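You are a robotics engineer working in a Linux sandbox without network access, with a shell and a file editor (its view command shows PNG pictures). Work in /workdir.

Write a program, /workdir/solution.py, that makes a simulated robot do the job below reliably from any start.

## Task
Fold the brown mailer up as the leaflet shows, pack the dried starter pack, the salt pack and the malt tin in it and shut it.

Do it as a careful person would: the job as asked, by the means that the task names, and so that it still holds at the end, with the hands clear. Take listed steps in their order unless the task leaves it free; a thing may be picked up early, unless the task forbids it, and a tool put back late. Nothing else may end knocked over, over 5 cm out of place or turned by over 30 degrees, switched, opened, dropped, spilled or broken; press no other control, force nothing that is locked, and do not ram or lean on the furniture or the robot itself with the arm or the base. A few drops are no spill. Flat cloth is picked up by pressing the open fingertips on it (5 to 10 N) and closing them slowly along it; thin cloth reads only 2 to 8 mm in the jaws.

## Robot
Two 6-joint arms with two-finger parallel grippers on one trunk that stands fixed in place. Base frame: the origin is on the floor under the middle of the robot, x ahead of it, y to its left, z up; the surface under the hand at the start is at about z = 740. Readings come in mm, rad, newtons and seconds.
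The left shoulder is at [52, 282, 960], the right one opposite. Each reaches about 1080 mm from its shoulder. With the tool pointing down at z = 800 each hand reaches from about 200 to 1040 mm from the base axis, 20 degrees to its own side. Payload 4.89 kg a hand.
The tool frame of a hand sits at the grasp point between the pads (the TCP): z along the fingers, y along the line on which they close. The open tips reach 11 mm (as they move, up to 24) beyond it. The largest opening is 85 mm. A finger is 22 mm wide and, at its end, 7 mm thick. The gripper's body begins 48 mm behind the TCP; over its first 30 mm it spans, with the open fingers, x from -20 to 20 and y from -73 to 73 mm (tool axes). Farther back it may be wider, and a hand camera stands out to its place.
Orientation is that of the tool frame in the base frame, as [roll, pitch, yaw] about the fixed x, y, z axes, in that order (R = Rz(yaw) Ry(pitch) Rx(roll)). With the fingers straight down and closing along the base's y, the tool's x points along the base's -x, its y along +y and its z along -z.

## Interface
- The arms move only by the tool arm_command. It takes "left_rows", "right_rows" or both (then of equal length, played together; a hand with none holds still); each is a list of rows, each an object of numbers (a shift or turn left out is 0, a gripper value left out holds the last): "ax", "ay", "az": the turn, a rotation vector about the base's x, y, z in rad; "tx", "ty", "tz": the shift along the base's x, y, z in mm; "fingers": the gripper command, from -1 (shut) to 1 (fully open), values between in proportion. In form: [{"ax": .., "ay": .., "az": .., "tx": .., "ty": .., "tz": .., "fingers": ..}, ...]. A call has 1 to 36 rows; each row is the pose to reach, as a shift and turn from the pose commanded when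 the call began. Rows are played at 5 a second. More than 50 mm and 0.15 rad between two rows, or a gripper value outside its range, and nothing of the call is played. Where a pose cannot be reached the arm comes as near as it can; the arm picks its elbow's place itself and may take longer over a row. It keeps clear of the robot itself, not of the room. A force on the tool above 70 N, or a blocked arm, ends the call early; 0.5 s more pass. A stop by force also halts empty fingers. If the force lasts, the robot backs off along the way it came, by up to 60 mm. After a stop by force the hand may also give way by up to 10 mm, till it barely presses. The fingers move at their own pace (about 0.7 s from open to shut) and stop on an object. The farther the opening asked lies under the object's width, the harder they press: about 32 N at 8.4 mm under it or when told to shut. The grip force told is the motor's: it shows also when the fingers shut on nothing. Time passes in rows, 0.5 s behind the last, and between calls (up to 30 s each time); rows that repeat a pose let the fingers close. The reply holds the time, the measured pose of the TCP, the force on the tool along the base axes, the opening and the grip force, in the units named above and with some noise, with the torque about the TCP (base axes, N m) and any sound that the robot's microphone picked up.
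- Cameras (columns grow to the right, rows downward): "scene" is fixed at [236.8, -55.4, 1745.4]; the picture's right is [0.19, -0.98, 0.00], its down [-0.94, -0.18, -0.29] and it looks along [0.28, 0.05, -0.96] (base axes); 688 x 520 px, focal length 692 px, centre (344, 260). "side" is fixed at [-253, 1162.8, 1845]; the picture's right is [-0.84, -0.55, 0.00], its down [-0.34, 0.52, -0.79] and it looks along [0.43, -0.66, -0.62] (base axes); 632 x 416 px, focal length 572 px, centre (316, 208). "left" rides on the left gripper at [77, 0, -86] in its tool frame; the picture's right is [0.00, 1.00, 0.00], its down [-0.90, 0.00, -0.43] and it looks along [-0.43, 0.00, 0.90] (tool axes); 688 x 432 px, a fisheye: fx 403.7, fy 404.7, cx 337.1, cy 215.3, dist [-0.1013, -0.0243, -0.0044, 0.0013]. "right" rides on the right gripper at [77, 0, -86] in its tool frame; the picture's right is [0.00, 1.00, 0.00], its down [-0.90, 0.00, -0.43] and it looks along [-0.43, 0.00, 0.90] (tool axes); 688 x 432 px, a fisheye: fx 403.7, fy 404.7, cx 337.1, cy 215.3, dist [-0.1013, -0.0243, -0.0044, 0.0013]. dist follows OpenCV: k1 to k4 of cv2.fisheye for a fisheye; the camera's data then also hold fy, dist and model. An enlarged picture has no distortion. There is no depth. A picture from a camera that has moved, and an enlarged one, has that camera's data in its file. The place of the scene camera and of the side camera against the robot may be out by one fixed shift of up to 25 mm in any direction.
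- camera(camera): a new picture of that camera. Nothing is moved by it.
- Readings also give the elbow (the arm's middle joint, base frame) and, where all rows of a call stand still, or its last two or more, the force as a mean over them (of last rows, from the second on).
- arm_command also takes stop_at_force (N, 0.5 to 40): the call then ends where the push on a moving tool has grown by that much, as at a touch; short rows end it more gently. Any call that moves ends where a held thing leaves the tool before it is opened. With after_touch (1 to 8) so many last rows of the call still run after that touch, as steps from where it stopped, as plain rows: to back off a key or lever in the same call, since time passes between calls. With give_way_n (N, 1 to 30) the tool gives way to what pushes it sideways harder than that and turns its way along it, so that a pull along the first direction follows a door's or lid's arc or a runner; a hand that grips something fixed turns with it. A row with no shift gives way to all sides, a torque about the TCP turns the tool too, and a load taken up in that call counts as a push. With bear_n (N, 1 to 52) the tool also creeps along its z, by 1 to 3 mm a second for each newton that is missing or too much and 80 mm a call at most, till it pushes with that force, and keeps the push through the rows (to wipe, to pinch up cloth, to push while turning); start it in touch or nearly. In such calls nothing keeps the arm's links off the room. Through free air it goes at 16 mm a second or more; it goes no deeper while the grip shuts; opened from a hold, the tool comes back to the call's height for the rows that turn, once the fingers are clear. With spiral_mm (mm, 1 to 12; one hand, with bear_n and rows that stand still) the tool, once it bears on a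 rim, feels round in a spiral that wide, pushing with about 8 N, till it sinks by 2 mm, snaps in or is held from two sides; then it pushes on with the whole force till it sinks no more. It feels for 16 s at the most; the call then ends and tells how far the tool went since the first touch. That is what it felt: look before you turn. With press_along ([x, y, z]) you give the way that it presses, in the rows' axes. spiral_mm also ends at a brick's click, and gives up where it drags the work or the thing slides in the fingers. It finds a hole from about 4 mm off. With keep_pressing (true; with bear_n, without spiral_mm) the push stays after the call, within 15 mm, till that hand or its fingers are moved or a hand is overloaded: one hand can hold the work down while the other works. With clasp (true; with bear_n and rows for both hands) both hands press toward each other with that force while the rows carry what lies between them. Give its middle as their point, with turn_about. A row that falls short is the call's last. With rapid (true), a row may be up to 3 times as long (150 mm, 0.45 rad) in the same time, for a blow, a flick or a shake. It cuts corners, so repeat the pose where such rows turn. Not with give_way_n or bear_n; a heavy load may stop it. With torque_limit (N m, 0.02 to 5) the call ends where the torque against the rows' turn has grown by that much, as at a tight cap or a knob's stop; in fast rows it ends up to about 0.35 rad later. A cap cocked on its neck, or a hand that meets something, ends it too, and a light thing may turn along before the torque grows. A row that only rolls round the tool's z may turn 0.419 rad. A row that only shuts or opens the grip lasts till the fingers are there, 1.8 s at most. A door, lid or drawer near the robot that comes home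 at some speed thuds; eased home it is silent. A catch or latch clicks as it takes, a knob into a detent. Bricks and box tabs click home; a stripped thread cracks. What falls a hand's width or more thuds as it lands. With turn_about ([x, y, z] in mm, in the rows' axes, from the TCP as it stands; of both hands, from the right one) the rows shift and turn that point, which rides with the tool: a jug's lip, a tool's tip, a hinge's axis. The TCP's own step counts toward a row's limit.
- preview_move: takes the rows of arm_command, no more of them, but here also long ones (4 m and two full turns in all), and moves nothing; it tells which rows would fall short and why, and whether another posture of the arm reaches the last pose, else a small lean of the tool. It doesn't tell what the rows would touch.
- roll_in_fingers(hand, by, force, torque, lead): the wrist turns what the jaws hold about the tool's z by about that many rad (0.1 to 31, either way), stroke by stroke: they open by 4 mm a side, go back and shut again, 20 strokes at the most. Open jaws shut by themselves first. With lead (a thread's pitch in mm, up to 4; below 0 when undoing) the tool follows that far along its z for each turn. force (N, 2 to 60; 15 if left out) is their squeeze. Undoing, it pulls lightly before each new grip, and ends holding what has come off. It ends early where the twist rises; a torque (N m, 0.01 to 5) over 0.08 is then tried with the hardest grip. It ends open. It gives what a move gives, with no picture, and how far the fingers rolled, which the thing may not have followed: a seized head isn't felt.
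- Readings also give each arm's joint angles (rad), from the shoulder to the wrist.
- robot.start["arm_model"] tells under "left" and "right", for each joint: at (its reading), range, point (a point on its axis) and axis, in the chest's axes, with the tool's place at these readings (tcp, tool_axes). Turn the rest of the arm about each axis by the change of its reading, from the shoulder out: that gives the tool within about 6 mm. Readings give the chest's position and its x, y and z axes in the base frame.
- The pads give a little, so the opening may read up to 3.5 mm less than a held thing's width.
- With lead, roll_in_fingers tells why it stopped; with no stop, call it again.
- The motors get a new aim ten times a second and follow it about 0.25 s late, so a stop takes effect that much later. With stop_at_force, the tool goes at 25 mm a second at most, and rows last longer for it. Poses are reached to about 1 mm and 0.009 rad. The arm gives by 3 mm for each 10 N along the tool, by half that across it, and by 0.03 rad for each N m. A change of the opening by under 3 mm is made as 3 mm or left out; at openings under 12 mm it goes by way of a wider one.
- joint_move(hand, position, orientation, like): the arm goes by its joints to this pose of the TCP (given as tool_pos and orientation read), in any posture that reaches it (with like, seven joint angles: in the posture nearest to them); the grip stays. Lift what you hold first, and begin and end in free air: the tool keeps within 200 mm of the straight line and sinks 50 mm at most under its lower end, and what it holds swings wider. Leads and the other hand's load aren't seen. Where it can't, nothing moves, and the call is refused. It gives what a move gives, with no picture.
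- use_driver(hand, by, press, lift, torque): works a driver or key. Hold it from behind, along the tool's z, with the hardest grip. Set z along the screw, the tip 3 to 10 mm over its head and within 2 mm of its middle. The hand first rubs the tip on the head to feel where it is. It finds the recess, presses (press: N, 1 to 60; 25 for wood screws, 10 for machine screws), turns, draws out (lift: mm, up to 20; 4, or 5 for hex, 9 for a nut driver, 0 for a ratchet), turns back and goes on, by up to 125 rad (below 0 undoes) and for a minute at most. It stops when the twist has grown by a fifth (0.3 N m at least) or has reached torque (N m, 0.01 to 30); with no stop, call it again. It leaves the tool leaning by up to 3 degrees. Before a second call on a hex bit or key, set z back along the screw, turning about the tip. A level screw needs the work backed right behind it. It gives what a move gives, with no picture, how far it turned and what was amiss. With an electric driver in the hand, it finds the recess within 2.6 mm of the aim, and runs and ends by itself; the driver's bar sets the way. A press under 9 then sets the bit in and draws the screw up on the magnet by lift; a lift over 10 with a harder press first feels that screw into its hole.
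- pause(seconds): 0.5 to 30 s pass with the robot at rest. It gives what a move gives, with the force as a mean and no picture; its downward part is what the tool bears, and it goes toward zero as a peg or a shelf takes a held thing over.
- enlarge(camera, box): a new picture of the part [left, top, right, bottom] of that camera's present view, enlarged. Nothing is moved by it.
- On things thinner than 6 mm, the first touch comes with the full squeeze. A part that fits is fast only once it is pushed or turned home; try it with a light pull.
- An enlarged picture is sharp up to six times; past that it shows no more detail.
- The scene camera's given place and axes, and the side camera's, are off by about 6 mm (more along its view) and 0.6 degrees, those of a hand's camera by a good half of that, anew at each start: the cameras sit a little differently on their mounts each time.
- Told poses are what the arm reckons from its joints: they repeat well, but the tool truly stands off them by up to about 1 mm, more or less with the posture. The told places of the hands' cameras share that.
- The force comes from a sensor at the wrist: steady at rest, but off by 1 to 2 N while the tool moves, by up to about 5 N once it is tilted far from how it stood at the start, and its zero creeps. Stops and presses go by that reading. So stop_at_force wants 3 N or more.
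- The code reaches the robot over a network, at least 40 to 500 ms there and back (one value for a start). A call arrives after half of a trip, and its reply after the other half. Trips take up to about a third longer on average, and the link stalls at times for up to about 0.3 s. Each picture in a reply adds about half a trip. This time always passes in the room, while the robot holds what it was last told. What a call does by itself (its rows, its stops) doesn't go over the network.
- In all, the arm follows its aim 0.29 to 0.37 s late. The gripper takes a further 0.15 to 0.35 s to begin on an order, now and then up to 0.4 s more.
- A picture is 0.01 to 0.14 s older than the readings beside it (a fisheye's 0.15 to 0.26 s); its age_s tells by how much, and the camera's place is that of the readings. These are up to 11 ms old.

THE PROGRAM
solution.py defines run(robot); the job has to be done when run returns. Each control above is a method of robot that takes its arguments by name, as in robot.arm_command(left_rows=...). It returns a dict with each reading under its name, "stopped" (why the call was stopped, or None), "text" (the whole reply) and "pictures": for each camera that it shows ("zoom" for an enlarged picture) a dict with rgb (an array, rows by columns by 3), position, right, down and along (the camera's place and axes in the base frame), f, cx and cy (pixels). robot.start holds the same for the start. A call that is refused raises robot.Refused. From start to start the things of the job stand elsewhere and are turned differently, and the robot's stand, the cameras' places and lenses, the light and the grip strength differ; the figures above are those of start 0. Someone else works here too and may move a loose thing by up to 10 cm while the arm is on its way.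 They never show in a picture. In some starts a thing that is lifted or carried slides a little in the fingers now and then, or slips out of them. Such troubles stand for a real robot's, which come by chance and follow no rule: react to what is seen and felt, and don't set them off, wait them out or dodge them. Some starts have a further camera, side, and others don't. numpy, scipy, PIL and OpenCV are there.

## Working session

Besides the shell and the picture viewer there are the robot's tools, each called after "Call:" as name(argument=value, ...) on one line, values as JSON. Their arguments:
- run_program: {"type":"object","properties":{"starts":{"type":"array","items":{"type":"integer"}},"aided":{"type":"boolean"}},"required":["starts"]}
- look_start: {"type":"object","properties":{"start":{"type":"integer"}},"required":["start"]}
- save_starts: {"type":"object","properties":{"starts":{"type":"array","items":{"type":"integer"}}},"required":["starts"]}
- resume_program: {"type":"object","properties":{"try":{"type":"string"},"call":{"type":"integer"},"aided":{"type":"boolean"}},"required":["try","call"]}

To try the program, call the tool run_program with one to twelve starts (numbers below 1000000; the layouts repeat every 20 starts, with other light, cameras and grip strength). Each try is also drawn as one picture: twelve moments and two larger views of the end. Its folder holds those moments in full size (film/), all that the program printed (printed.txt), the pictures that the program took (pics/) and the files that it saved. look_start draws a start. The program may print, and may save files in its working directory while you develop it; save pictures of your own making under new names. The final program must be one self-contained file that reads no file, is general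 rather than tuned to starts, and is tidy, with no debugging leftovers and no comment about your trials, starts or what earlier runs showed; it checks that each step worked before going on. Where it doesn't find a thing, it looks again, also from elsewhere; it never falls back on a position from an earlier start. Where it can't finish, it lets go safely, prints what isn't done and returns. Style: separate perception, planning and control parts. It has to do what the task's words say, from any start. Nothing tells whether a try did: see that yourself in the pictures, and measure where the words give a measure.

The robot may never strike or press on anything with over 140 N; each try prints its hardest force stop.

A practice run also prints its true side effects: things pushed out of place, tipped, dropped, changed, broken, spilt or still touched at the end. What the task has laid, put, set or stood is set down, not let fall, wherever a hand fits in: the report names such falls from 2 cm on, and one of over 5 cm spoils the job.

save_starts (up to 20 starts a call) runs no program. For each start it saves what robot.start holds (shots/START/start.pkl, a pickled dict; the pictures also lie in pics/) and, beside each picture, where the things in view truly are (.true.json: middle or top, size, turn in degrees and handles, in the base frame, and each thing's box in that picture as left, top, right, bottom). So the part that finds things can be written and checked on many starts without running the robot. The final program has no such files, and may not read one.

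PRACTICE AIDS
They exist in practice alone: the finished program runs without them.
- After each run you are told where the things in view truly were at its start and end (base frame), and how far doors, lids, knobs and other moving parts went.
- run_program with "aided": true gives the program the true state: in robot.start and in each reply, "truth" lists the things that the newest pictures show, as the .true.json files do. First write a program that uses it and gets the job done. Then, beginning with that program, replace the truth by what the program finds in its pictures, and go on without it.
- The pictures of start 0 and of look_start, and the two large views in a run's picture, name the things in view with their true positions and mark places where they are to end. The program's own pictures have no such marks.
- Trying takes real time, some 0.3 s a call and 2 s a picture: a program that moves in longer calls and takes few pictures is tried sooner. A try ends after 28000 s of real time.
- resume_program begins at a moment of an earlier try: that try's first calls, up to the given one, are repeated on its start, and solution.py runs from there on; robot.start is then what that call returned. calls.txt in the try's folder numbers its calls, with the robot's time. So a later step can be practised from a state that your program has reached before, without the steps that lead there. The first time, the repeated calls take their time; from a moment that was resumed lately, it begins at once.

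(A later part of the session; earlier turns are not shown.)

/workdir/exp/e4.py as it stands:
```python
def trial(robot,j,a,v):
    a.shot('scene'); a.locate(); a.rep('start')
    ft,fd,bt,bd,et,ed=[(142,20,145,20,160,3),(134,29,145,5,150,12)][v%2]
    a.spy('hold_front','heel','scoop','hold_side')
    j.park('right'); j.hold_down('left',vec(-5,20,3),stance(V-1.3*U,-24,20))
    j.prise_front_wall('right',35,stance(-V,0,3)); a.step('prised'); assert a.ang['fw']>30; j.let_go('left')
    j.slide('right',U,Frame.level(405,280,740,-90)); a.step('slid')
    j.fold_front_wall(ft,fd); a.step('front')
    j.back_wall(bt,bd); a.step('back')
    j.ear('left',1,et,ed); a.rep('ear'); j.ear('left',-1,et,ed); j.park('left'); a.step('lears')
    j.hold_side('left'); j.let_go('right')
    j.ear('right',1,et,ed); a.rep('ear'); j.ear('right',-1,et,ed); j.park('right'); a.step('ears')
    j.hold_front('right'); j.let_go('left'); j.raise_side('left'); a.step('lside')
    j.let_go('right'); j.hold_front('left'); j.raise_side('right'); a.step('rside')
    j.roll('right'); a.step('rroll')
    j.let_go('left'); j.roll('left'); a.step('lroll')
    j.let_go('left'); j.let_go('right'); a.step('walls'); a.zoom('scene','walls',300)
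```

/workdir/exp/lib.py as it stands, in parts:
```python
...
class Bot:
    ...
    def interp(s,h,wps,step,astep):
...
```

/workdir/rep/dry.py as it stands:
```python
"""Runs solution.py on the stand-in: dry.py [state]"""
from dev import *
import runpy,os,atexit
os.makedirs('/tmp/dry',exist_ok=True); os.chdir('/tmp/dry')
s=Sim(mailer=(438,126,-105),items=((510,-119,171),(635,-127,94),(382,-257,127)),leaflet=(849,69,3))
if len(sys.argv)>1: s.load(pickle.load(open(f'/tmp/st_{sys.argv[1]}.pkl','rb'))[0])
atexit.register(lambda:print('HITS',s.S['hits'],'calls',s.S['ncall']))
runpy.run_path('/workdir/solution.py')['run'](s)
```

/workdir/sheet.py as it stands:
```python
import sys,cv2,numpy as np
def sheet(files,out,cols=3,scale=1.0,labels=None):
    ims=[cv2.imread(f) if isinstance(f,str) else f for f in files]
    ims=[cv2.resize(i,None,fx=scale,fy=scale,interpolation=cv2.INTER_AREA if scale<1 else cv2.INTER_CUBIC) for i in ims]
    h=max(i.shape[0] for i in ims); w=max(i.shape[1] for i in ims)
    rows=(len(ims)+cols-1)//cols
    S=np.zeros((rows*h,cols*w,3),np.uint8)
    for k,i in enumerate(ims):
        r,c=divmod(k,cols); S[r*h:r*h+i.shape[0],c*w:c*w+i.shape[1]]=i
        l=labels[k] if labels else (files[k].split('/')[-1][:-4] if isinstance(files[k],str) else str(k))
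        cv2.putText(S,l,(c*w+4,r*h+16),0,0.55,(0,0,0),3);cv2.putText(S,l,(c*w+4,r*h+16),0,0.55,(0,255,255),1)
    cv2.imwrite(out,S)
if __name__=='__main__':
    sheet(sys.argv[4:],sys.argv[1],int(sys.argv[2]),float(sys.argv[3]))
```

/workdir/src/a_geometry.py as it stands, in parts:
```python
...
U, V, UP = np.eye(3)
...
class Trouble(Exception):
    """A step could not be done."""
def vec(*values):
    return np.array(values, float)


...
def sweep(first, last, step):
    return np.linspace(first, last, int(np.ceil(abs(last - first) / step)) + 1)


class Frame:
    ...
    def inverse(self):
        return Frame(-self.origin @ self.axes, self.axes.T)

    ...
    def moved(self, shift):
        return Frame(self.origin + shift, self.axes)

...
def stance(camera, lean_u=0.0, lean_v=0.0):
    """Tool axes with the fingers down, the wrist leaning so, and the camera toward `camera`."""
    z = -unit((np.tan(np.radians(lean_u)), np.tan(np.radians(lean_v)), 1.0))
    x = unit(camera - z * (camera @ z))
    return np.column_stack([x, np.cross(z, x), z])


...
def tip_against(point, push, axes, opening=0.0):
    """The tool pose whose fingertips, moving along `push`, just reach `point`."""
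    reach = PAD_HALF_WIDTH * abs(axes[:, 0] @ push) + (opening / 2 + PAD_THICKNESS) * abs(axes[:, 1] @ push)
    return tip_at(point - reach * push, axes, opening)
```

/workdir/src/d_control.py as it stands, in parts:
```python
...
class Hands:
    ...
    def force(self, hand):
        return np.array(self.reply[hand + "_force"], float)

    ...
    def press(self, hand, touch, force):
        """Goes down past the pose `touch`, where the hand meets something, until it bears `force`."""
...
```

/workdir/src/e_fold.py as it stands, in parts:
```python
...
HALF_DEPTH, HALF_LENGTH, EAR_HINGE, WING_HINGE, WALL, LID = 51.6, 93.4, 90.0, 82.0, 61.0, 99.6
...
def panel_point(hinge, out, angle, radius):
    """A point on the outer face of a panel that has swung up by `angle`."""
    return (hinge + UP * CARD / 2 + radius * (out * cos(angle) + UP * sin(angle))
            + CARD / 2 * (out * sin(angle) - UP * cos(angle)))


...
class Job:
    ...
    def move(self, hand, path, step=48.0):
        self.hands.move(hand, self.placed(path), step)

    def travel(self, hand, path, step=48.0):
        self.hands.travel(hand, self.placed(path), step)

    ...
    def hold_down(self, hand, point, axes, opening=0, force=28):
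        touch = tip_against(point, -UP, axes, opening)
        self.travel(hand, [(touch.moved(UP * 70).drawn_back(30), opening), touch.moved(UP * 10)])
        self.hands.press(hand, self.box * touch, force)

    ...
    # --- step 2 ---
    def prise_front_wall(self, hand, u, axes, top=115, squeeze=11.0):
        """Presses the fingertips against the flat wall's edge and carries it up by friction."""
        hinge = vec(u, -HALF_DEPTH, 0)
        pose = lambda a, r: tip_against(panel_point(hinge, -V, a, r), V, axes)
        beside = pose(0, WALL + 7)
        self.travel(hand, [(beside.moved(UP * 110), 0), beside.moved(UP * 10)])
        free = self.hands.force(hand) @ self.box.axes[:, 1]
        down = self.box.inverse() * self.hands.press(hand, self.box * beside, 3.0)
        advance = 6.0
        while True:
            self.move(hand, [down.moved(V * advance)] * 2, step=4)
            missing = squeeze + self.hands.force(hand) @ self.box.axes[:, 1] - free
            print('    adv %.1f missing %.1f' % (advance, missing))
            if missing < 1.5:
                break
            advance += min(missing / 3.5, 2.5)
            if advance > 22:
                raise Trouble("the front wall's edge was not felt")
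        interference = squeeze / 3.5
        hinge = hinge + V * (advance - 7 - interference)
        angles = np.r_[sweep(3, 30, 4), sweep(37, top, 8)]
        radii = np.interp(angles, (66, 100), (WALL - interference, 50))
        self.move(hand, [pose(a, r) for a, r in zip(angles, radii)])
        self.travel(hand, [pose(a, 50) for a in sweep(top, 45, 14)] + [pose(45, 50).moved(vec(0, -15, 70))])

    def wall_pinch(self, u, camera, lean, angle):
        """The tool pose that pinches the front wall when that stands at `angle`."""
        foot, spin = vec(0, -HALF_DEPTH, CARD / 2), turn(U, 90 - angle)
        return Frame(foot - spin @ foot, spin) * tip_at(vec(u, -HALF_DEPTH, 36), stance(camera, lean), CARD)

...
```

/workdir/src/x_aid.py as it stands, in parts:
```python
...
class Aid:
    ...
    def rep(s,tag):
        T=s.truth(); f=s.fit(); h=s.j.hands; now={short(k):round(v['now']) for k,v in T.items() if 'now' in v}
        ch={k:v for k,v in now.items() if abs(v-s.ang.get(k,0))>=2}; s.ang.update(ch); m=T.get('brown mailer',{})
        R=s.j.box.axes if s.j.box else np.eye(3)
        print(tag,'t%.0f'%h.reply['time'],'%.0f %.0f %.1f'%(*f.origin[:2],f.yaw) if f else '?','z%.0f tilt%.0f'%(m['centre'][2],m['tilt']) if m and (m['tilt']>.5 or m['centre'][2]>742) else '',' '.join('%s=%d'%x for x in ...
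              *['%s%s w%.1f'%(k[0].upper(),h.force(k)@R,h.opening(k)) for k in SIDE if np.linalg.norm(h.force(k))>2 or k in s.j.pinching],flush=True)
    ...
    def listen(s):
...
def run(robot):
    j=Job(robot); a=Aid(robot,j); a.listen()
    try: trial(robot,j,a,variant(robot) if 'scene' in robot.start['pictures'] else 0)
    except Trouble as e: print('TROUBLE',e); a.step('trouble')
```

Call:
run_program(starts=[15,35], aided=true)

```text
start 15: the program ran to its end; ended at 84 s after 55 calls; force stops 0; side effects: parcel is still touched; picture: runs/015_start15/film.png
truly, at the start (base frame, mm): brown mailer middle [438.0, 126.0, 741.0], turned -105.0 degrees; dried starter pack middle [510.0, -119.0, 748.0], turned 171.0 degrees; brown mailer inside top [442.0, 125.0, 743.0], turned -105.0 degrees; salt pack middle [635.0, -127.0, 748.0], turned 94.0 degrees; malt tin middle [382.0, -257.0, 748.0], turned 127.0 degrees; lid disc middle [590.0, -360.0, 750.0], turned -90.0 degrees; raisin jar middle [525.0, -490.0, 799.0], turned -90.0 degrees; jar seal middle [495.0, -350.0, 745.0], turned -90.0 degrees; stoneware weight middle [405.0, -360.0, 752.0], turned -90.0 degrees; leaflet middle [804.0, -490.0, 873.0], turned -90.0 degrees; brown mailer left lid wing middle [622.0, 183.0, 741.0], turned to 0.0 degrees (shut 90.0, open 0.0); bored bung middle [405.0, -445.0, 749.0], turned -90.0 degrees; brown mailer lid middle [595.0, 83.0, 741.0], turned to -0.0 degrees (shut 90.0, open 0.0); brown mailer left back ear middle [546.0, 213.0, 741.0], turned to 0.0 degrees (shut 90.0, open 0.0); brown mailer back wall middle [517.0, 104.0, 741.0], turned to -0.0 degrees (shut 90.0, open 0.0); brown mailer tuck flap middle [669.0, 62.0, 741.0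], turned to -0.0 degrees (shut 90.0, open 0.0)
truly, at the end (base frame, mm): brown mailer middle [443.0, 123.0, 741.0], turned -103.0 degrees; dried starter pack middle [510.0, -119.0, 748.0], turned 171.0 degrees; brown mailer inside top [447.0, 122.0, 743.0], turned -103.0 degrees; salt pack middle [635.0, -127.0, 748.0], turned 94.0 degrees; malt tin middle [382.0, -257.0, 748.0], turned 127.0 degrees; brown mailer back wall middle [523.0, 104.0, 741.0], turned to 0.1 degrees (shut 90.0, open 0.0); brown mailer front wall middle [364.0, 142.0, 742.0], turned to 0.0 degrees (shut 90.0, open 0.0); brown mailer right front ear middle [339.0, 32.0, 742.0], turned to 0.0 degrees (shut 90.0, open 0.0); brown mailer left back ear middle [548.0, 214.0, 742.0], turned to 0.1 degrees (shut 90.0, open 0.0); brown mailer left outer wall middle [472.0, 244.0, 742.0], turned to 0.1 degrees (shut 90.0, open 0.0); brown mailer lid middle [601.0, 85.0, 742.0], turned to -0.0 degrees (shut 90.0, open 0.0); brown mailer right back ear middle [495.0, -5.0, 742.0], turned to 0.1 degrees (shut 90.0, open 0.0); brown mailer right outer wall middle [414.0, 2.0, 742.0], turned to 0.1 degrees (shut 90.0, open 0.0); brown mailer left front ear middle [391.0, 251.0, 742.0], turned to 0.0 degrees (shut 90.0, open 0.0); brown mailer left wall top middle [480.0, 277.0, 742.0], turned to -0.0 degrees (shut 90.0, open 0.0); brown mailer left lid wing middle [625.0, 187.0, 742.0], turned to 0.0 degrees (shut 90.0, open 0.0)
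truly, parts that move: brown mailer left lid wing turns from 90 (shut) to 0 (open) degrees: 0 at the start, 0 to 0 on the way, 0 at the end; brown mailer lid turns from 90 (shut) to 0 (open) degrees: -0 at the start, -0 to -0 on the way, -0 at the end; brown mailer left back ear turns from 90 (shut) to 0 (open) degrees: 0 at the start, 0 to 0.1 on the way, 0.1 at the end; brown mailer back wall turns from 90 (shut) to 0 (open) degrees: -0 at the start, -0 to 0.1 on the way, 0.1 at the end; brown mailer tuck flap turns from 90 (shut) to 0 (open) degrees: -0 at the start, -0 to -0 on the way, -0 at the end; brown mailer right inner wall turns from 90 (shut) to 0 (open) degrees: -0 at the start, -0 to -0 on the way, -0 at the end; brown mailer right wall top turns from 90 (shut) to 0 (open) degrees: -0 at the start, -0 to -0 on the way, -0 at the end; brown mailer right outer wall turns from 90 (shut) to 0 (open) degrees: -0 at the start, -0 to 0.1 on the way, 0.1 at the end
start t0 438 126 -105.1  
N12 lean3.0 adv9.2 F[ -1.2 -10.7   2.8] z0.1 | [-1.8 -8.5 -1.5] fw3.4 z3.8 | [-0.2 -8.2 -2.3] fw8.6 z9.3 rest -0.0 [439.0, 125.0, 741.0]
N15 lean3.0 adv13.0 F[  0.9 -14.7   4.2] z0.2 | [  0.9 -11.5  -0.6] fw3.6 z4.1 | [  1.4 -11.2  -0.8] fw8.1 z8.7 rest -0.0 [440.0, 125.0, 741.0]
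N18 lean3.0 adv14.7 F[  1.2 -17.4   4.6] z0.0 | [  1.4 -14.   -0.4] fw3.3 z3.7 | [  1.6 -14.   -0.8] fw7.4 z8.1 rest -0.0 [441.0, 124.0, 741.0]
N23 lean3.0 adv18.5 F[  2.7 -21.5   3. ] z0.1 | [  2.6 -19.3  -0.3] fw2.5 z2.8 | [  3.  -19.7  -0.1] fw6.8 z7.4 rest -0.0 [443.0, 123.0, 741.0]
N18 lean0.5 adv17.9 F[ -0.6 -17.4   4. ] z-0.4 | [ -0.6 -16.4  -1. ] fw2.3 z2.0 | [ -0.9 -15.4  -0.9] fw6.8 z6.8 rest 0.0 [443.0, 123.0, 741.0]

start 35: the program ran to its end; ended at 60 s after 51 calls; force stops 0; side effects: parcel is still touched; picture: runs/015_start35/film.png
truly, at the start (base frame, mm): brown mailer middle [438.0, 126.0, 741.0], turned -105.0 degrees; dried starter pack middle [510.0, -119.0, 748.0], turned 171.0 degrees; brown mailer inside top [442.0, 125.0, 743.0], turned -105.0 degrees; salt pack middle [635.0, -127.0, 748.0], turned 94.0 degrees; malt tin middle [382.0, -257.0, 748.0], turned 127.0 degrees; lid disc middle [590.0, -360.0, 750.0], turned -90.0 degrees; brown mailer left back ear middle [546.0, 213.0, 741.0], turned to 0.0 degrees (shut 90.0, open 0.0); brown mailer back wall middle [517.0, 104.0, 741.0], turned to -0.0 degrees (shut 90.0, open 0.0); brown mailer left lid wing middle [622.0, 183.0, 741.0], turned to 0.0 degrees (shut 90.0, open 0.0); brown mailer lid middle [595.0, 83.0, 741.0], turned to -0.0 degrees (shut 90.0, open 0.0); brown mailer left outer wall middle [471.0, 245.0, 741.0], turned to -0.0 degrees (shut 90.0, open 0.0); raisin jar middle [525.0, -490.0, 799.0], turned -90.0 degrees; jar seal middle [495.0, -350.0, 745.0], turned -90.0 degrees; brown mailer left wall top middle [480.0, 278.0, 741.0], turned to -0.0 degrees (shut 90.0, open 0.0); leaflet middle [804.0, -490.0, 873.0], turned -90.0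 degrees; brown mailer left inner wall middle [489.0, 310.0, 741.0], turned to -0.0 degrees (shut 90.0, open 0.0)
truly, at the end (base frame, mm): brown mailer middle [443.0, 124.0, 741.0], turned -104.0 degrees; dried starter pack middle [510.0, -119.0, 748.0], turned 171.0 degrees; brown mailer inside top [447.0, 123.0, 743.0], turned -104.0 degrees; salt pack middle [635.0, -127.0, 748.0], turned 94.0 degrees; malt tin middle [382.0, -257.0, 748.0], turned 127.0 degrees; brown mailer back wall middle [523.0, 104.0, 741.0], turned to 0.0 degrees (shut 90.0, open 0.0); brown mailer front wall middle [364.0, 143.0, 742.0], turned to 0.1 degrees (shut 90.0, open 0.0); brown mailer right front ear middle [338.0, 33.0, 742.0], turned to 0.0 degrees (shut 90.0, open 0.0); brown mailer left back ear middle [548.0, 214.0, 742.0], turned to 0.1 degrees (shut 90.0, open 0.0); brown mailer left outer wall middle [472.0, 244.0, 742.0], turned to 0.0 degrees (shut 90.0, open 0.0); brown mailer lid middle [601.0, 85.0, 742.0], turned to -0.0 degrees (shut 90.0, open 0.0); brown mailer right back ear middle [495.0, -5.0, 742.0], turned to 0.0 degrees (shut 90.0, open 0.0); brown mailer right outer wall middle [414.0, 3.0, 742.0], turned to 0.0 degrees (shut 90.0, open 0.0); brown mailer left front ear middle [391.0, 252.0, 742.0], turned to 0.0 degrees (shut 90.0, open 0.0); brown mailer left wall top middle [480.0, 277.0, 742.0], turned to -0.0 degrees (shut 90.0, open 0.0); brown mailer left lid wing middle [625.0, 187.0, 742.0], turned to 0.0 degrees (shut 90.0, open 0.0)
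truly, parts that move: brown mailer left back ear turns from 90 (shut) to 0 (open) degrees: 0 at the start, 0 to 0.1 on the way, 0.1 at the end; brown mailer back wall turns from 90 (shut) to 0 (open) degrees: -0 at the start, -0 to -0 on the way, 0 at the end; brown mailer left lid wing turns from 90 (shut) to 0 (open) degrees: 0 at the start, 0 to 0 on the way, 0 at the end; brown mailer lid turns from 90 (shut) to 0 (open) degrees: -0 at the start, -0 to -0 on the way, -0 at the end; brown mailer left outer wall turns from 90 (shut) to 0 (open) degrees: -0 at the start, -0 to -0 on the way, 0 at the end; brown mailer left wall top turns from 90 (shut) to 0 (open) degrees: -0 at the start, -0 to -0 on the way, -0 at the end; brown mailer left inner wall turns from 90 (shut) to 0 (open) degrees: -0 at the start, -0 to -0 on the way, -0 at the end; brown mailer right inner wall turns from 90 (shut) to 0 (open) degrees: -0 at the start, -0 to -0 on the way, -0 at the end
start t0 438 126 -105.3  
N15 lean7.0 adv10.7 F[  2.5 -14.4   4.6] z1.3 | [  3.2 -11.   -1.4] fw2.9 z4.5 | [  2.7 -10.   -2.1] fw7.8 z9.5 rest 0.3 [440.0, 125.0, 741.0]
N18 lean7.0 adv14.7 F[  2.6 -18.5   5.2] z1.5 | [  3.8 -14.7   0.1] fw3.0 z4.6 | [  2.9 -14.4   0. ] fw7.5 z9.1 rest 0.2 [442.0, 125.0, 741.0]
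N18 lean12.0 adv16.8 F[ -0.6 -18.5   5.4] z2.0 | [  0.4 -14.8  -0.2] fw1.9 z3.9 | [  2.2 -13.7  -0.5] fw6.0 z8.1 rest 0.2 [442.0, 124.0, 741.0]
N15 lean0.5 adv15.3 F[  0.4 -14.7   4. ] z0.4 | [ -0.4 -13.5  -0.9] fw2.3 z2.5 | [ -0.2 -13.5  -0.8] fw7.0 z7.6 rest 0.1 [443.0, 124.0, 741.0]
N15 lean3.0 adv16.6 F[  1.1 -14.    4.1] z0.7 | [ -0.5 -13.2  -0.3] fw2.4 z3.1 | [ -0.4 -12.9  -0.3] fw7.0 z8.0 rest 0.1 [443.0, 124.0, 741.0]
```

```bash
cd /workdir; python3 - <<'E'
p='src/e_fold.py'; s=open(p).read()
i=s.index('    def prise_front_wall'); k=s.index('    def wall_pinch')
s=s[:i]+'''    def prise_front_wall(self, hand, u, axes, top=115, squeeze=19.0):
        """Presses the fingertips against the flat wall's edge, carries it up by friction, then pushes it on."""
        hinge = vec(u, -HALF_DEPTH, 0)
        pose = lambda a, r: tip_against(panel_point(hinge, -V, a, r), V, axes)
        beside = pose(0, WALL + 7)
        self.travel(hand, [(beside.moved(UP * 110), 0), beside.moved(UP * 10)])
        free = self.hands.force(hand) @ self.box.axes[:, 1]
        down = self.box.inverse() * self.hands.press(hand, self.box * beside, 2.0)
        advance = 9.0
        while True:
            self.move(hand, [down.moved(V * advance)] * 2, step=4)
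            missing = squeeze + self.hands.force(hand) @ self.box.axes[:, 1] - free
            print('    adv %.1f missing %.1f' % (advance, missing))
            if missing < 2:
                break
            advance += min(missing / 3.0, 4.0)
            if advance > 26:
                raise Trouble("the front wall's edge was not felt")
        interference = squeeze / 3.5
        hinge = hinge + V * (advance - 7 - interference)
        path = [pose(a, WALL - interference) for a in np.r_[sweep(3, 24, 3), sweep(29, 44, 5)]]
        self.move(hand, path + [pose(42, WALL), pose(36, WALL + 6), pose(12, WALL + 8)])
        self.mark('lifted')
        low = lambda a: pose(a, WALL).moved(-UP * np.interp(a, (4, 24, 90), (0, 18, 13)))
        self.move(hand, [low(a) for a in sweep(8, 88, 8)] + [pose(a, 48) for a in sweep(96, top, 8)])
        self.mark('top')
        self.travel(hand, [pose(a, 48) for a in sweep(top, 90, 13)] + [low(a) for a in (76, 60, 44)] + [low(44).moved(vec(0, -15, 70))])

    def mark(self, tag):
        pass

'''+s[k:]
open(p,'w').write(s)
p='src/x_aid.py'; s=open(p).read()
s=s.replace("j=Job(robot); a=Aid(robot,j); a.listen()","j=Job(robot); a=Aid(robot,j); a.listen(); j.mark=lambda t:a.rep('  '+t)")
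open(p,'w').write(s)
p='exp/e4.py'; s=open(p).read()
s=s.replace("j.hold_down('left',vec(-5,20,3),stance(V-1.3*U,-24,20))","j.hold_down('left',vec(0,20,3),stance(V-1.3*U,-24,20),0,42)").replace("'right',35,","'right',28,")
open(p,'w').write(s)
E
./mk exp/e4.py; ./r rep/dry.py 2>&1 | cut -c1-150 | sed -n '1,12p;$p'
```

```text
start t0 438 126 -105.0  
    adv 9.0 missing 9.9
    adv 12.3 missing -2.1
  lifted t19 439 126 -104.6  fw=18 L[-0.2  2.8 40.7] w-0.0
  top t23 439 126 -104.6  fw=113 L[-0.   1.8 40.8] w-0.0 R[-0.5 -3.4  0.8] w-0.0
prised t25 439 126 -104.6  fw=60 L[-0.   1.1 40.9] w-0.0
slid t41 425 279 -90.1  
  hold_front t49 426 278 -90.1  fw=87 R[ 0.6  2.9 15. ] w2.6
  wait t72 427 278 -90.0  fw=142 lfe=-14 rfe=-14 R[ 0.2 -2.8  6.3] w2.6
front t74 425 278 -90.1  fw=88 lfe=-3 rfe=-3 R[ 0.   0.2 -0. ] w2.6
  heel t75 424 271 -90.2 z791 tilt15 fw=71 row=2 R[-0.1 -0.1 -0.3] w2.6
  scoop t80 425 270 -90.4 z788 tilt14 fw=68 R[-0.1  0.1 -0.3] w2.6
HITS {} calls 90
```

Call:
run_program(starts=[15,35], aided=true)

```text
start 15: the program ran to its end; ended at 337 s after 121 calls; force stops 0; side effects: none; picture: runs/016_start15/film.png
truly, at the start (base frame, mm): brown mailer middle [438.0, 126.0, 741.0], turned -105.0 degrees; dried starter pack middle [510.0, -119.0, 748.0], turned 171.0 degrees; brown mailer inside top [442.0, 125.0, 743.0], turned -105.0 degrees; salt pack middle [635.0, -127.0, 748.0], turned 94.0 degrees; malt tin middle [382.0, -257.0, 748.0], turned 127.0 degrees; lid disc middle [590.0, -360.0, 750.0], turned -90.0 degrees; raisin jar middle [525.0, -490.0, 799.0], turned -90.0 degrees; jar seal middle [495.0, -350.0, 745.0], turned -90.0 degrees; stoneware weight middle [405.0, -360.0, 752.0], turned -90.0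 degrees; leaflet middle [804.0, -490.0, 873.0], turned -90.0 degrees; brown mailer left lid wing middle [622.0, 183.0, 741.0], turned to 0.0 degrees (shut 90.0, open 0.0); bored bung middle [405.0, -445.0, 749.0], turned -90.0 degrees; brown mailer lid middle [595.0, 83.0, 741.0], turned to -0.0 degrees (shut 90.0, open 0.0); brown mailer left back ear middle [546.0, 213.0, 741.0], turned to 0.0 degrees (shut 90.0, open 0.0); brown mailer back wall middle [517.0, 104.0, 741.0], turned to -0.0 degrees (shut 90.0, open 0.0); brown mailer tuck flap middle [669.0, 62.0, 741.0], turned to -0.0 degrees (shut 90.0, open 0.0)
truly, at the end (base frame, mm): brown mailer middle [288.0, 89.0, 791.0], turned -27.0 degrees; dried starter pack middle [510.0, -119.0, 748.0], turned 171.0 degrees; brown mailer inside top [289.0, 92.0, 788.0], turned -27.0 degrees; salt pack middle [635.0, -127.0, 748.0], turned 94.0 degrees; malt tin middle [382.0, -257.0, 748.0], turned 127.0 degrees; brown mailer right front ear middle [378.0, 67.0, 833.0], turned to 88.6 degrees (shut 90.0, open 0.0); brown mailer front wall middle [294.0, 101.0, 854.0], turned to 79.1 degrees (shut 90.0, open 0.0); brown mailer right outer wall middle [398.0, 58.0, 798.0], turned to 52.3 degrees (shut 90.0, open 0.0); brown mailer right wall top middle [427.0, 73.0, 805.0], turned to 31.3 degrees (shut 90.0, open 0.0); brown mailer right inner wall middle [410.0, 99.0, 809.0], turned to 72.7 degrees (shut 90.0, open 0.0); brown mailer right back ear middle [389.0, 85.0, 764.0], turned to 85.7 degrees (shut 90.0, open 0.0); brown mailer back wall middle [308.0, 129.0, 742.0], turned to 74.8 degrees (shut 90.0, open 0.0); brown mailer left front ear middle [218.0, 151.0, 833.0], turned to 87.8 degrees (shut 90.0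, open 0.0); brown mailer right lid wing middle [438.0, 152.0, 742.0], turned to 0.7 degrees (shut 90.0, open 0.0); brown mailer lid middle [345.0, 200.0, 742.0], turned to -0.8 degrees (shut 90.0, open 0.0); brown mailer left inner wall middle [222.0, 198.0, 810.0], turned to 66.6 degrees (shut 90.0, open 0.0)
truly, parts that move: brown mailer left lid wing turns from 90 (shut) to 0 (open) degrees: 0 at the start, 0 to 0.1 on the way, 0.1 at the end; brown mailer lid turns from 90 (shut) to 0 (open) degrees: -0 at the start, -0.8 to 13 on the way, -0.8 at the end; brown mailer left back ear turns from 90 (shut) to 0 (open) degrees: 0 at the start, -1.1 to 151.8 on the way, 86.9 at the end; brown mailer back wall turns from 90 (shut) to 0 (open) degrees: -0 at the start, -0.1 to 79.7 on the way, 74.8 at the end; brown mailer tuck flap turns from 90 (shut) to 0 (open) degrees: -0 at the start, -0 to 1.7 on the way, 1.7 at the end; brown mailer right inner wall turns from 90 (shut) to 0 (open) degrees: -0 at the start, -0 to 123.2 on the way, 72.7 at the end; brown mailer right wall top turns from 90 (shut) to 0 (open) degrees: -0 at the start, -0.6 to 62.4 on the way, 31.3 at the end; brown mailer right outer wall turns from 90 (shut) to 0 (open) degrees: -0 at the start, -0 to 90.5 on the way, 52.3 at the end
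start t0 438 126 -105.1  
    adv 9.0 missing 15.7
    adv 13.0 missing 6.8
    adv 15.3 missing 3.2
    adv 16.3 missing 2.0
    adv 17.0 missing 1.6
  lifted t28 441 125 -104.9  fw=15 L[-4.2  2.4 37.6] w0.0
  top t32 441 125 -104.9  fw=114 L[-4.1  2.8 37.6] w0.0 R[-1.8 -4.5  1.4] w0.0
prised t35 441 125 -104.9  fw=58 L[-4.5  2.6 37. ] w0.0
slid t53 417 279 -89.8  
  hold_front t64 420 279 -89.7  fw=86 R[ 3.2 -1.2 16.9] w3.1
  wait t88 413 279 -89.1  fw=142 rfe=-12 lfe=-12 R[ 1.3 -0.  11. ] w2.8
front t91 414 279 -89.1  fw=89 rfe=-1 lfe=-1 R[ 1.9 -4.5 15.8] w3.1
  heel t93 418 273 -89.7 z785 tilt14 fw=72 row=2 rwt=3 riw=2 R[-1.4 -1.   0.1] w2.8
  scoop t99 418 274 -89.5 z784 tilt14 fw=70 R[-1.8 -0.9  1.1] w2.8
  hold_side t126 418 278 -91.2  riw=0 rwt=0 row=0 bw=38 L[-0.4  2.2  0.2] w0.0 R[ 4.4 -2.9 22.5] w73.6
  wait t150 417 278 -91.1  rbe=-4 tf=2 lid=12 fw=85 L[-0.4  2.1  1.6] w0.0 R[ 4.  -2.9 23. ] w72.8
back t157 417 278 -91.2  rbe=-1 bw=80 R[ 2.  -2.5 23. ] w72.5
  wait t168 417 278 -91.2  lbe=152 bw=73 R[ 1.7 -2.9 22.8] w72.8
ear t171 417 278 -91.2  lbe=88 R[ 2.2 -2.3 22.8] w72.8
  wait t180 418 278 -91.2  lfe=153 fw=78 L[-0.3  2.   0.8] w0.0 R[ 1.6 -2.3 22.7] w72.8
lears t186 418 278 -91.2   R[ 0.7 -1.9 22.4] w72.5
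  hold_side t191 418 278 -91.2  lfe=88 L[ 2.1 -1.4 21. ] w72.0 R[ 0.6 -1.9 22.1] w72.5
  wait t206 418 278 -91.2  rbe=152 L[ 2.4 -1.6 20.6] w72.0 R[-1.1 -1.5  2.2] w0.0
ear t209 418 278 -91.2  rbe=88 L[-1.5 -2.1 19.6] w72.5 R[-1.7 -1.2  1.2] w0.0
  wait t219 419 278 -90.9  rfe=154 L[-0.7 -1.4 20. ] w72.5 R[-0.7 -1.1  1.6] w0.0
ears t224 419 278 -91.1   L[-0.5 -1.3 19.3] w72.5
  hold_front t234 419 278 -91.2  rfe=89 fw=88 L[-1.  -1.5 19.2] w72.5 R[ 3.7 -0.8  5.4] w2.8
  heel t240 419 278 -90.7 z764 tilt12 fw=84 row=8 rwt=2 lid=1 R[-1.7 -1.2  1.2] w2.8
  scoop t245 419 277 -90.9 z764 tilt12  R[-1.4 -1.5  0.9] w2.8
lside t255 419 280 -90.8  fw=88 row=1 R[ 1.8 -1.4  8. ] w2.8
  hold_front t272 419 281 -91.2  low=45 L[ 0.7 -0.1  2.5] w2.8
  heel t273 419 282 -91.2 z763 tilt12 fw=82 L[ 0.5 -0.4 -0.6] w2.8
  scoop t278 419 283 -91.1 z763 tilt12  L[-0.6 -0.6 -0.4] w2.8 R[-1.1 -2.   1.4] w0.0
rside t289 420 280 -90.8  fw=88 L[ 0.3 -1.2  6.3] w2.8
rroll t305 420 280 -91.0  riw=123 row=90 rwt=56 rbe=90 L[0.5 0.1 6.6] w2.8 R[-0.4 -1.1  2.1] w9.2
lroll t325 420 280 -90.7  liw=122 low=90 lwt=58 lfe=90 lbe=90 L[-2.3 -0.1  0.7] w9.2 R[ 1.4 -0.8  2.3] w9.2
walls t335 288 89 -27.1 z791 tilt74 fw=79 row=52 rwt=31 riw=73 rbe=86 bw=75 lfe=88 lid=-1 liw=67

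start 35: the program ran to its end; ended at 318 s after 117 calls; force stops 0; side effects: none; picture: runs/016_start35/film.png
truly, at the start (base frame, mm): brown mailer middle [438.0, 126.0, 741.0], turned -105.0 degrees; dried starter pack middle [510.0, -119.0, 748.0], turned 171.0 degrees; brown mailer inside top [442.0, 125.0, 743.0], turned -105.0 degrees; salt pack middle [635.0, -127.0, 748.0], turned 94.0 degrees; malt tin middle [382.0, -257.0, 748.0], turned 127.0 degrees; lid disc middle [590.0, -360.0, 750.0], turned -90.0 degrees; brown mailer left back ear middle [546.0, 213.0, 741.0], turned to 0.0 degrees (shut 90.0, open 0.0); brown mailer back wall middle [517.0, 104.0, 741.0], turned to -0.0 degrees (shut 90.0, open 0.0); brown mailer left lid wing middle [622.0, 183.0, 741.0], turned to 0.0 degrees (shut 90.0, open 0.0); brown mailer lid middle [595.0, 83.0, 741.0], turned to -0.0 degrees (shut 90.0, open 0.0); brown mailer left outer wall middle [471.0, 245.0, 741.0], turned to -0.0 degrees (shut 90.0, open 0.0); raisin jar middle [525.0, -490.0, 799.0], turned -90.0 degrees; jar seal middle [495.0, -350.0, 745.0], turned -90.0 degrees; brown mailer left wall top middle [480.0, 278.0, 741.0], turned to -0.0 degrees (shut 90.0, open 0.0); leaflet middle [804.0, -490.0, 873.0], turned -90.0 degrees; brown mailer left inner wall middle [489.0, 310.0, 741.0], turned to -0.0 degrees (shut 90.0, open 0.0)
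truly, at the end (base frame, mm): brown mailer middle [295.0, 16.0, 795.0], turned -3.0 degrees; dried starter pack middle [510.0, -119.0, 748.0], turned 171.0 degrees; brown mailer inside top [297.0, 19.0, 793.0], turned -3.0 degrees; salt pack middle [635.0, -127.0, 748.0], turned 94.0 degrees; malt tin middle [382.0, -257.0, 748.0], turned 127.0 degrees; brown mailer right front ear middle [367.0, 26.0, 870.0], turned to 85.1 degrees (shut 90.0, open 0.0); brown mailer right wall top middle [406.0, 61.0, 861.0], turned to 31.7 degrees (shut 90.0, open 0.0); brown mailer right inner wall middle [378.0, 72.0, 856.0], turned to 73.4 degrees (shut 90.0, open 0.0); brown mailer right outer wall middle [395.0, 35.0, 843.0], turned to 59.8 degrees (shut 90.0, open 0.0); brown mailer right back ear middle [392.0, 63.0, 805.0], turned to 84.5 degrees (shut 90.0, open 0.0); brown mailer front wall middle [274.0, 18.0, 856.0], turned to 78.8 degrees (shut 90.0, open 0.0); brown mailer right lid wing middle [415.0, 144.0, 789.0], turned to 0.9 degrees (shut 90.0, open 0.0); brown mailer back wall middle [313.0, 69.0, 752.0], turned to 63.8 degrees (shut 90.0, open 0.0); brown mailer lid middle [317.0, 150.0, 753.0], turned to -0.1 degrees (shut 90.0, open 0.0); brown mailer left front ear middle [194.0, 35.0, 808.0], turned to 84.9 degrees (shut 90.0, open 0.0); brown mailer left inner wall middle [193.0, 85.0, 792.0], turned to 63.2 degrees (shut 90.0, open 0.0)
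truly, parts that move: brown mailer left back ear turns from 90 (shut) to 0 (open) degrees: 0 at the start, -1.1 to 142.3 on the way, 83.5 at the end; brown mailer back wall turns from 90 (shut) to 0 (open) degrees: -0 at the start, -0.1 to 77.3 on the way, 63.8 at the end; brown mailer left lid wing turns from 90 (shut) to 0 (open) degrees: 0 at the start, 0 to 0.1 on the way, 0.1 at the end; brown mailer lid turns from 90 (shut) to 0 (open) degrees: -0 at the start, -0.6 to 12.8 on the way, -0.1 at the end; brown mailer left outer wall turns from 90 (shut) to 0 (open) degrees: -0 at the start, -0 to 90.4 on the way, 89.6 at the end; brown mailer left wall top turns from 90 (shut) to 0 (open) degrees: -0 at the start, -0.5 to 69.3 on the way, 34.5 at the end; brown mailer left inner wall turns from 90 (shut) to 0 (open) degrees: -0 at the start, -0 to 115.9 on the way, 63.2 at the end; brown mailer right inner wall turns from 90 (shut) to 0 (open) degrees: -0 at the start, -0 to 122.3 on the way, 73.4 at the end
2 441 125 -104.9  fw=14 L[-2.1  1.5 35.1] w0.0
  top t26 441 125 -104.9  fw=115 L[-2.   1.5 36.2] w0.0 R[-1.3 -3.3  1.1] w0.0
prised t29 441 125 -104.8  fw=57 L[-1.9  1.1 36.4] w0.0
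slid t46 418 280 -89.2  
  hold_front t53 422 281 -89.0  fw=86 R[ 3.2  0.6 16.9] w3.0
  wait t85 415 280 -88.8  fw=136 rfe=-2 lfe=-2 R[ 0.6  4.8 12.2] w3.0
front t87 416 280 -89.1  fw=89 R[ 3.6 -3.  16.4] w3.0
  heel t88 420 273 -89.9 z784 tilt14 fw=71 row=2 rwt=3 riw=3 R[-1.2  1.3  0.7] w2.7
  scoop t93 420 273 -89.7 z783 tilt14 rfe=0 L[-3.1 -0.5 -1.8] w0.0 R[-1.   1.6  0.9] w2.7
  hold_side t114 418 278 -90.7  riw=0 rwt=0 row=0 bw=38 L[-1.6 -0.5 -1.5] w0.0 R[ 5.5 -0.7 21.7] w73.7
  wait t123 418 279 -91.0  rbe=-3 tf=2 lid=12 fw=80 R[ 5.  -0.9 21.7] w73.3
back t129 418 279 -90.9  rbe=-1 bw=77 R[ 3.6 -0.1 20.8] w73.3
  wait t148 418 279 -91.0  lbe=142 bw=74 L[-2.8 -1.1 -0.4] w0.0 R[ 2.6 -0.1 20.3] w73.3
ear t150 418 279 -90.9  lbe=84 L[-1.4 -1.1 -1. ] w0.0 R[ 3.6  0.2 20.2] w73.3
  wait t167 419 279 -91.0  lfe=143 fw=77 L[-2.9 -0.6 -0.6] w0.0 R[ 2.6  0.3 20.2] w73.3
lears t172 419 279 -91.1   R[ 2.7  0.2 20.5] w73.3
  hold_side t176 419 279 -90.9  lfe=85 L[ 2.8 -0.7 19.5] w72.6 R[ 1.8  0.  19.9] w73.0
  wait t198 418 279 -91.2  rbe=142 L[ 2.5 -1.3 19.6] w72.6 R[-0.   2.5  2.8] w0.0
ear t200 418 279 -91.2  rbe=84 L[ 1.3 -2.  19. ] w72.6 R[-0.9  4.1  2.7] w0.0
  wait t218 420 279 -90.9  rfe=144 L[ 0.2 -1.7 19.1] w72.6 R[0.5 4.3 3.1] w0.0
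ears t223 420 279 -90.8   L[ 0.5 -1.8 19.6] w72.6 R[-0.2  1.7  1.6] w0.0
  hold_front t231 420 279 -90.9  rfe=85 fw=88 L[ 0.2 -1.5 18.2] w72.6 R[ 3.3 -0.1  5.2] w2.7
  heel t236 420 277 -91.1 z763 tilt11 fw=84 row=9 rwt=2 bw=72 lid=1 R[-0.4  1.3  1.4] w2.7
  scoop t241 420 277 -90.9 z763 tilt11  L[-2.2 -0.8 -0.9] w0.0 R[-0.8  0.9  1.3] w2.7
lside t250 420 280 -90.9  fw=88 row=1 R[2.3 0.4 6.9] w2.7
  hold_front t262 420 281 -90.9  low=43 bw=70 L[-0.3 -0.2  5.6] w2.7 R[-0.4  1.8  1.4] w31.9
  heel t263 420 282 -91.2 z763 tilt12 fw=82 L[-0.4 -0.8 -0.4] w2.7 R[-0.2  1.8  1.3] w31.9
  scoop t268 420 283 -91.3 z763 tilt12  L[-0.4 -0.5 -1. ] w2.7 R[-0.6  4.1  3.1] w0.0
rside t278 421 281 -91.1  fw=88 L[-0.5  0.1  4.8] w2.7 R[-0.   1.6  1.4] w0.0
rroll t291 421 281 -91.0  riw=122 row=90 rwt=57 rfe=90 rbe=90 L[ 0.5 -1.1  6.9] w2.7 R[1.1 1.1 0. ] w9.1
lroll t309 422 281 -91.0  liw=116 low=90 lwt=64 lfe=90 lbe=90 L[-1.7 -1.  -0.3] w9.1 R[2.7 1.1 0.7] w9.1
walls t317 301 18 -9.2 z822 tilt61 rfe=85 rwt=32 riw=80 row=68 rbe=85 fw=79 bw=64 lid=-1 lfe=85 lbe=84
```

```bash
cd /workdir; ls runs/016_start15/pics/*zoom.png; tail -32 runs/016_start15/calls.txt | tr '\n' ';'; f=($(ls runs/016_start15/pics/*zoom.png)); python3 sheet.py view/a.png 3 0.75 ${f[3]} ${f[5]} ${f[6]} ${f[7]} ${f[8]} ${f[9]}
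```

```text
runs/016_start15/pics/022_zoom.png
runs/016_start15/pics/032_zoom.png
runs/016_start15/pics/045_zoom.png
runs/016_start15/pics/069_zoom.png
runs/016_start15/pics/082_zoom.png
runs/016_start15/pics/099_zoom.png
runs/016_start15/pics/115_zoom.png
runs/016_start15/pics/131_zoom.png
runs/016_start15/pics/137_zoom.png
runs/016_start15/pics/145_zoom.png
runs/016_start15/pics/150_zoom.png
runs/016_start15/pics/151_zoom.png
90 257.7 s arm_command;91 260.7 s arm_command;92 263.6 s arm_command;93 266.4 s arm_command;94 267.9 s arm_command;95 269.1 s arm_command;96 270.3 s arm_command;97 271.5 s arm_command;98 273.1 s arm_command;99 278.3 s arm_command;100 279.7 s arm_command;101 283.1 s arm_command;102 288.7 s arm_command;103 289.1 s enlarge;104 291.7 s arm_command;105 300.0 s arm_command;106 301.8 s arm_command;107 304.6 s arm_command;108 305.0 s enlarge;109 307.0 s arm_command;110 310.0 s arm_command;111 312.4 s arm_command;112 320.6 s arm_command;113 322.5 s arm_command;114 325.1 s arm_command;115 325.5 s enlarge;116 327.5 s arm_command;117 330.6 s arm_command;118 332.4 s arm_command;119 335.4 s arm_command;120 335.8 s enlarge;121 336.4 s enlarge;
```

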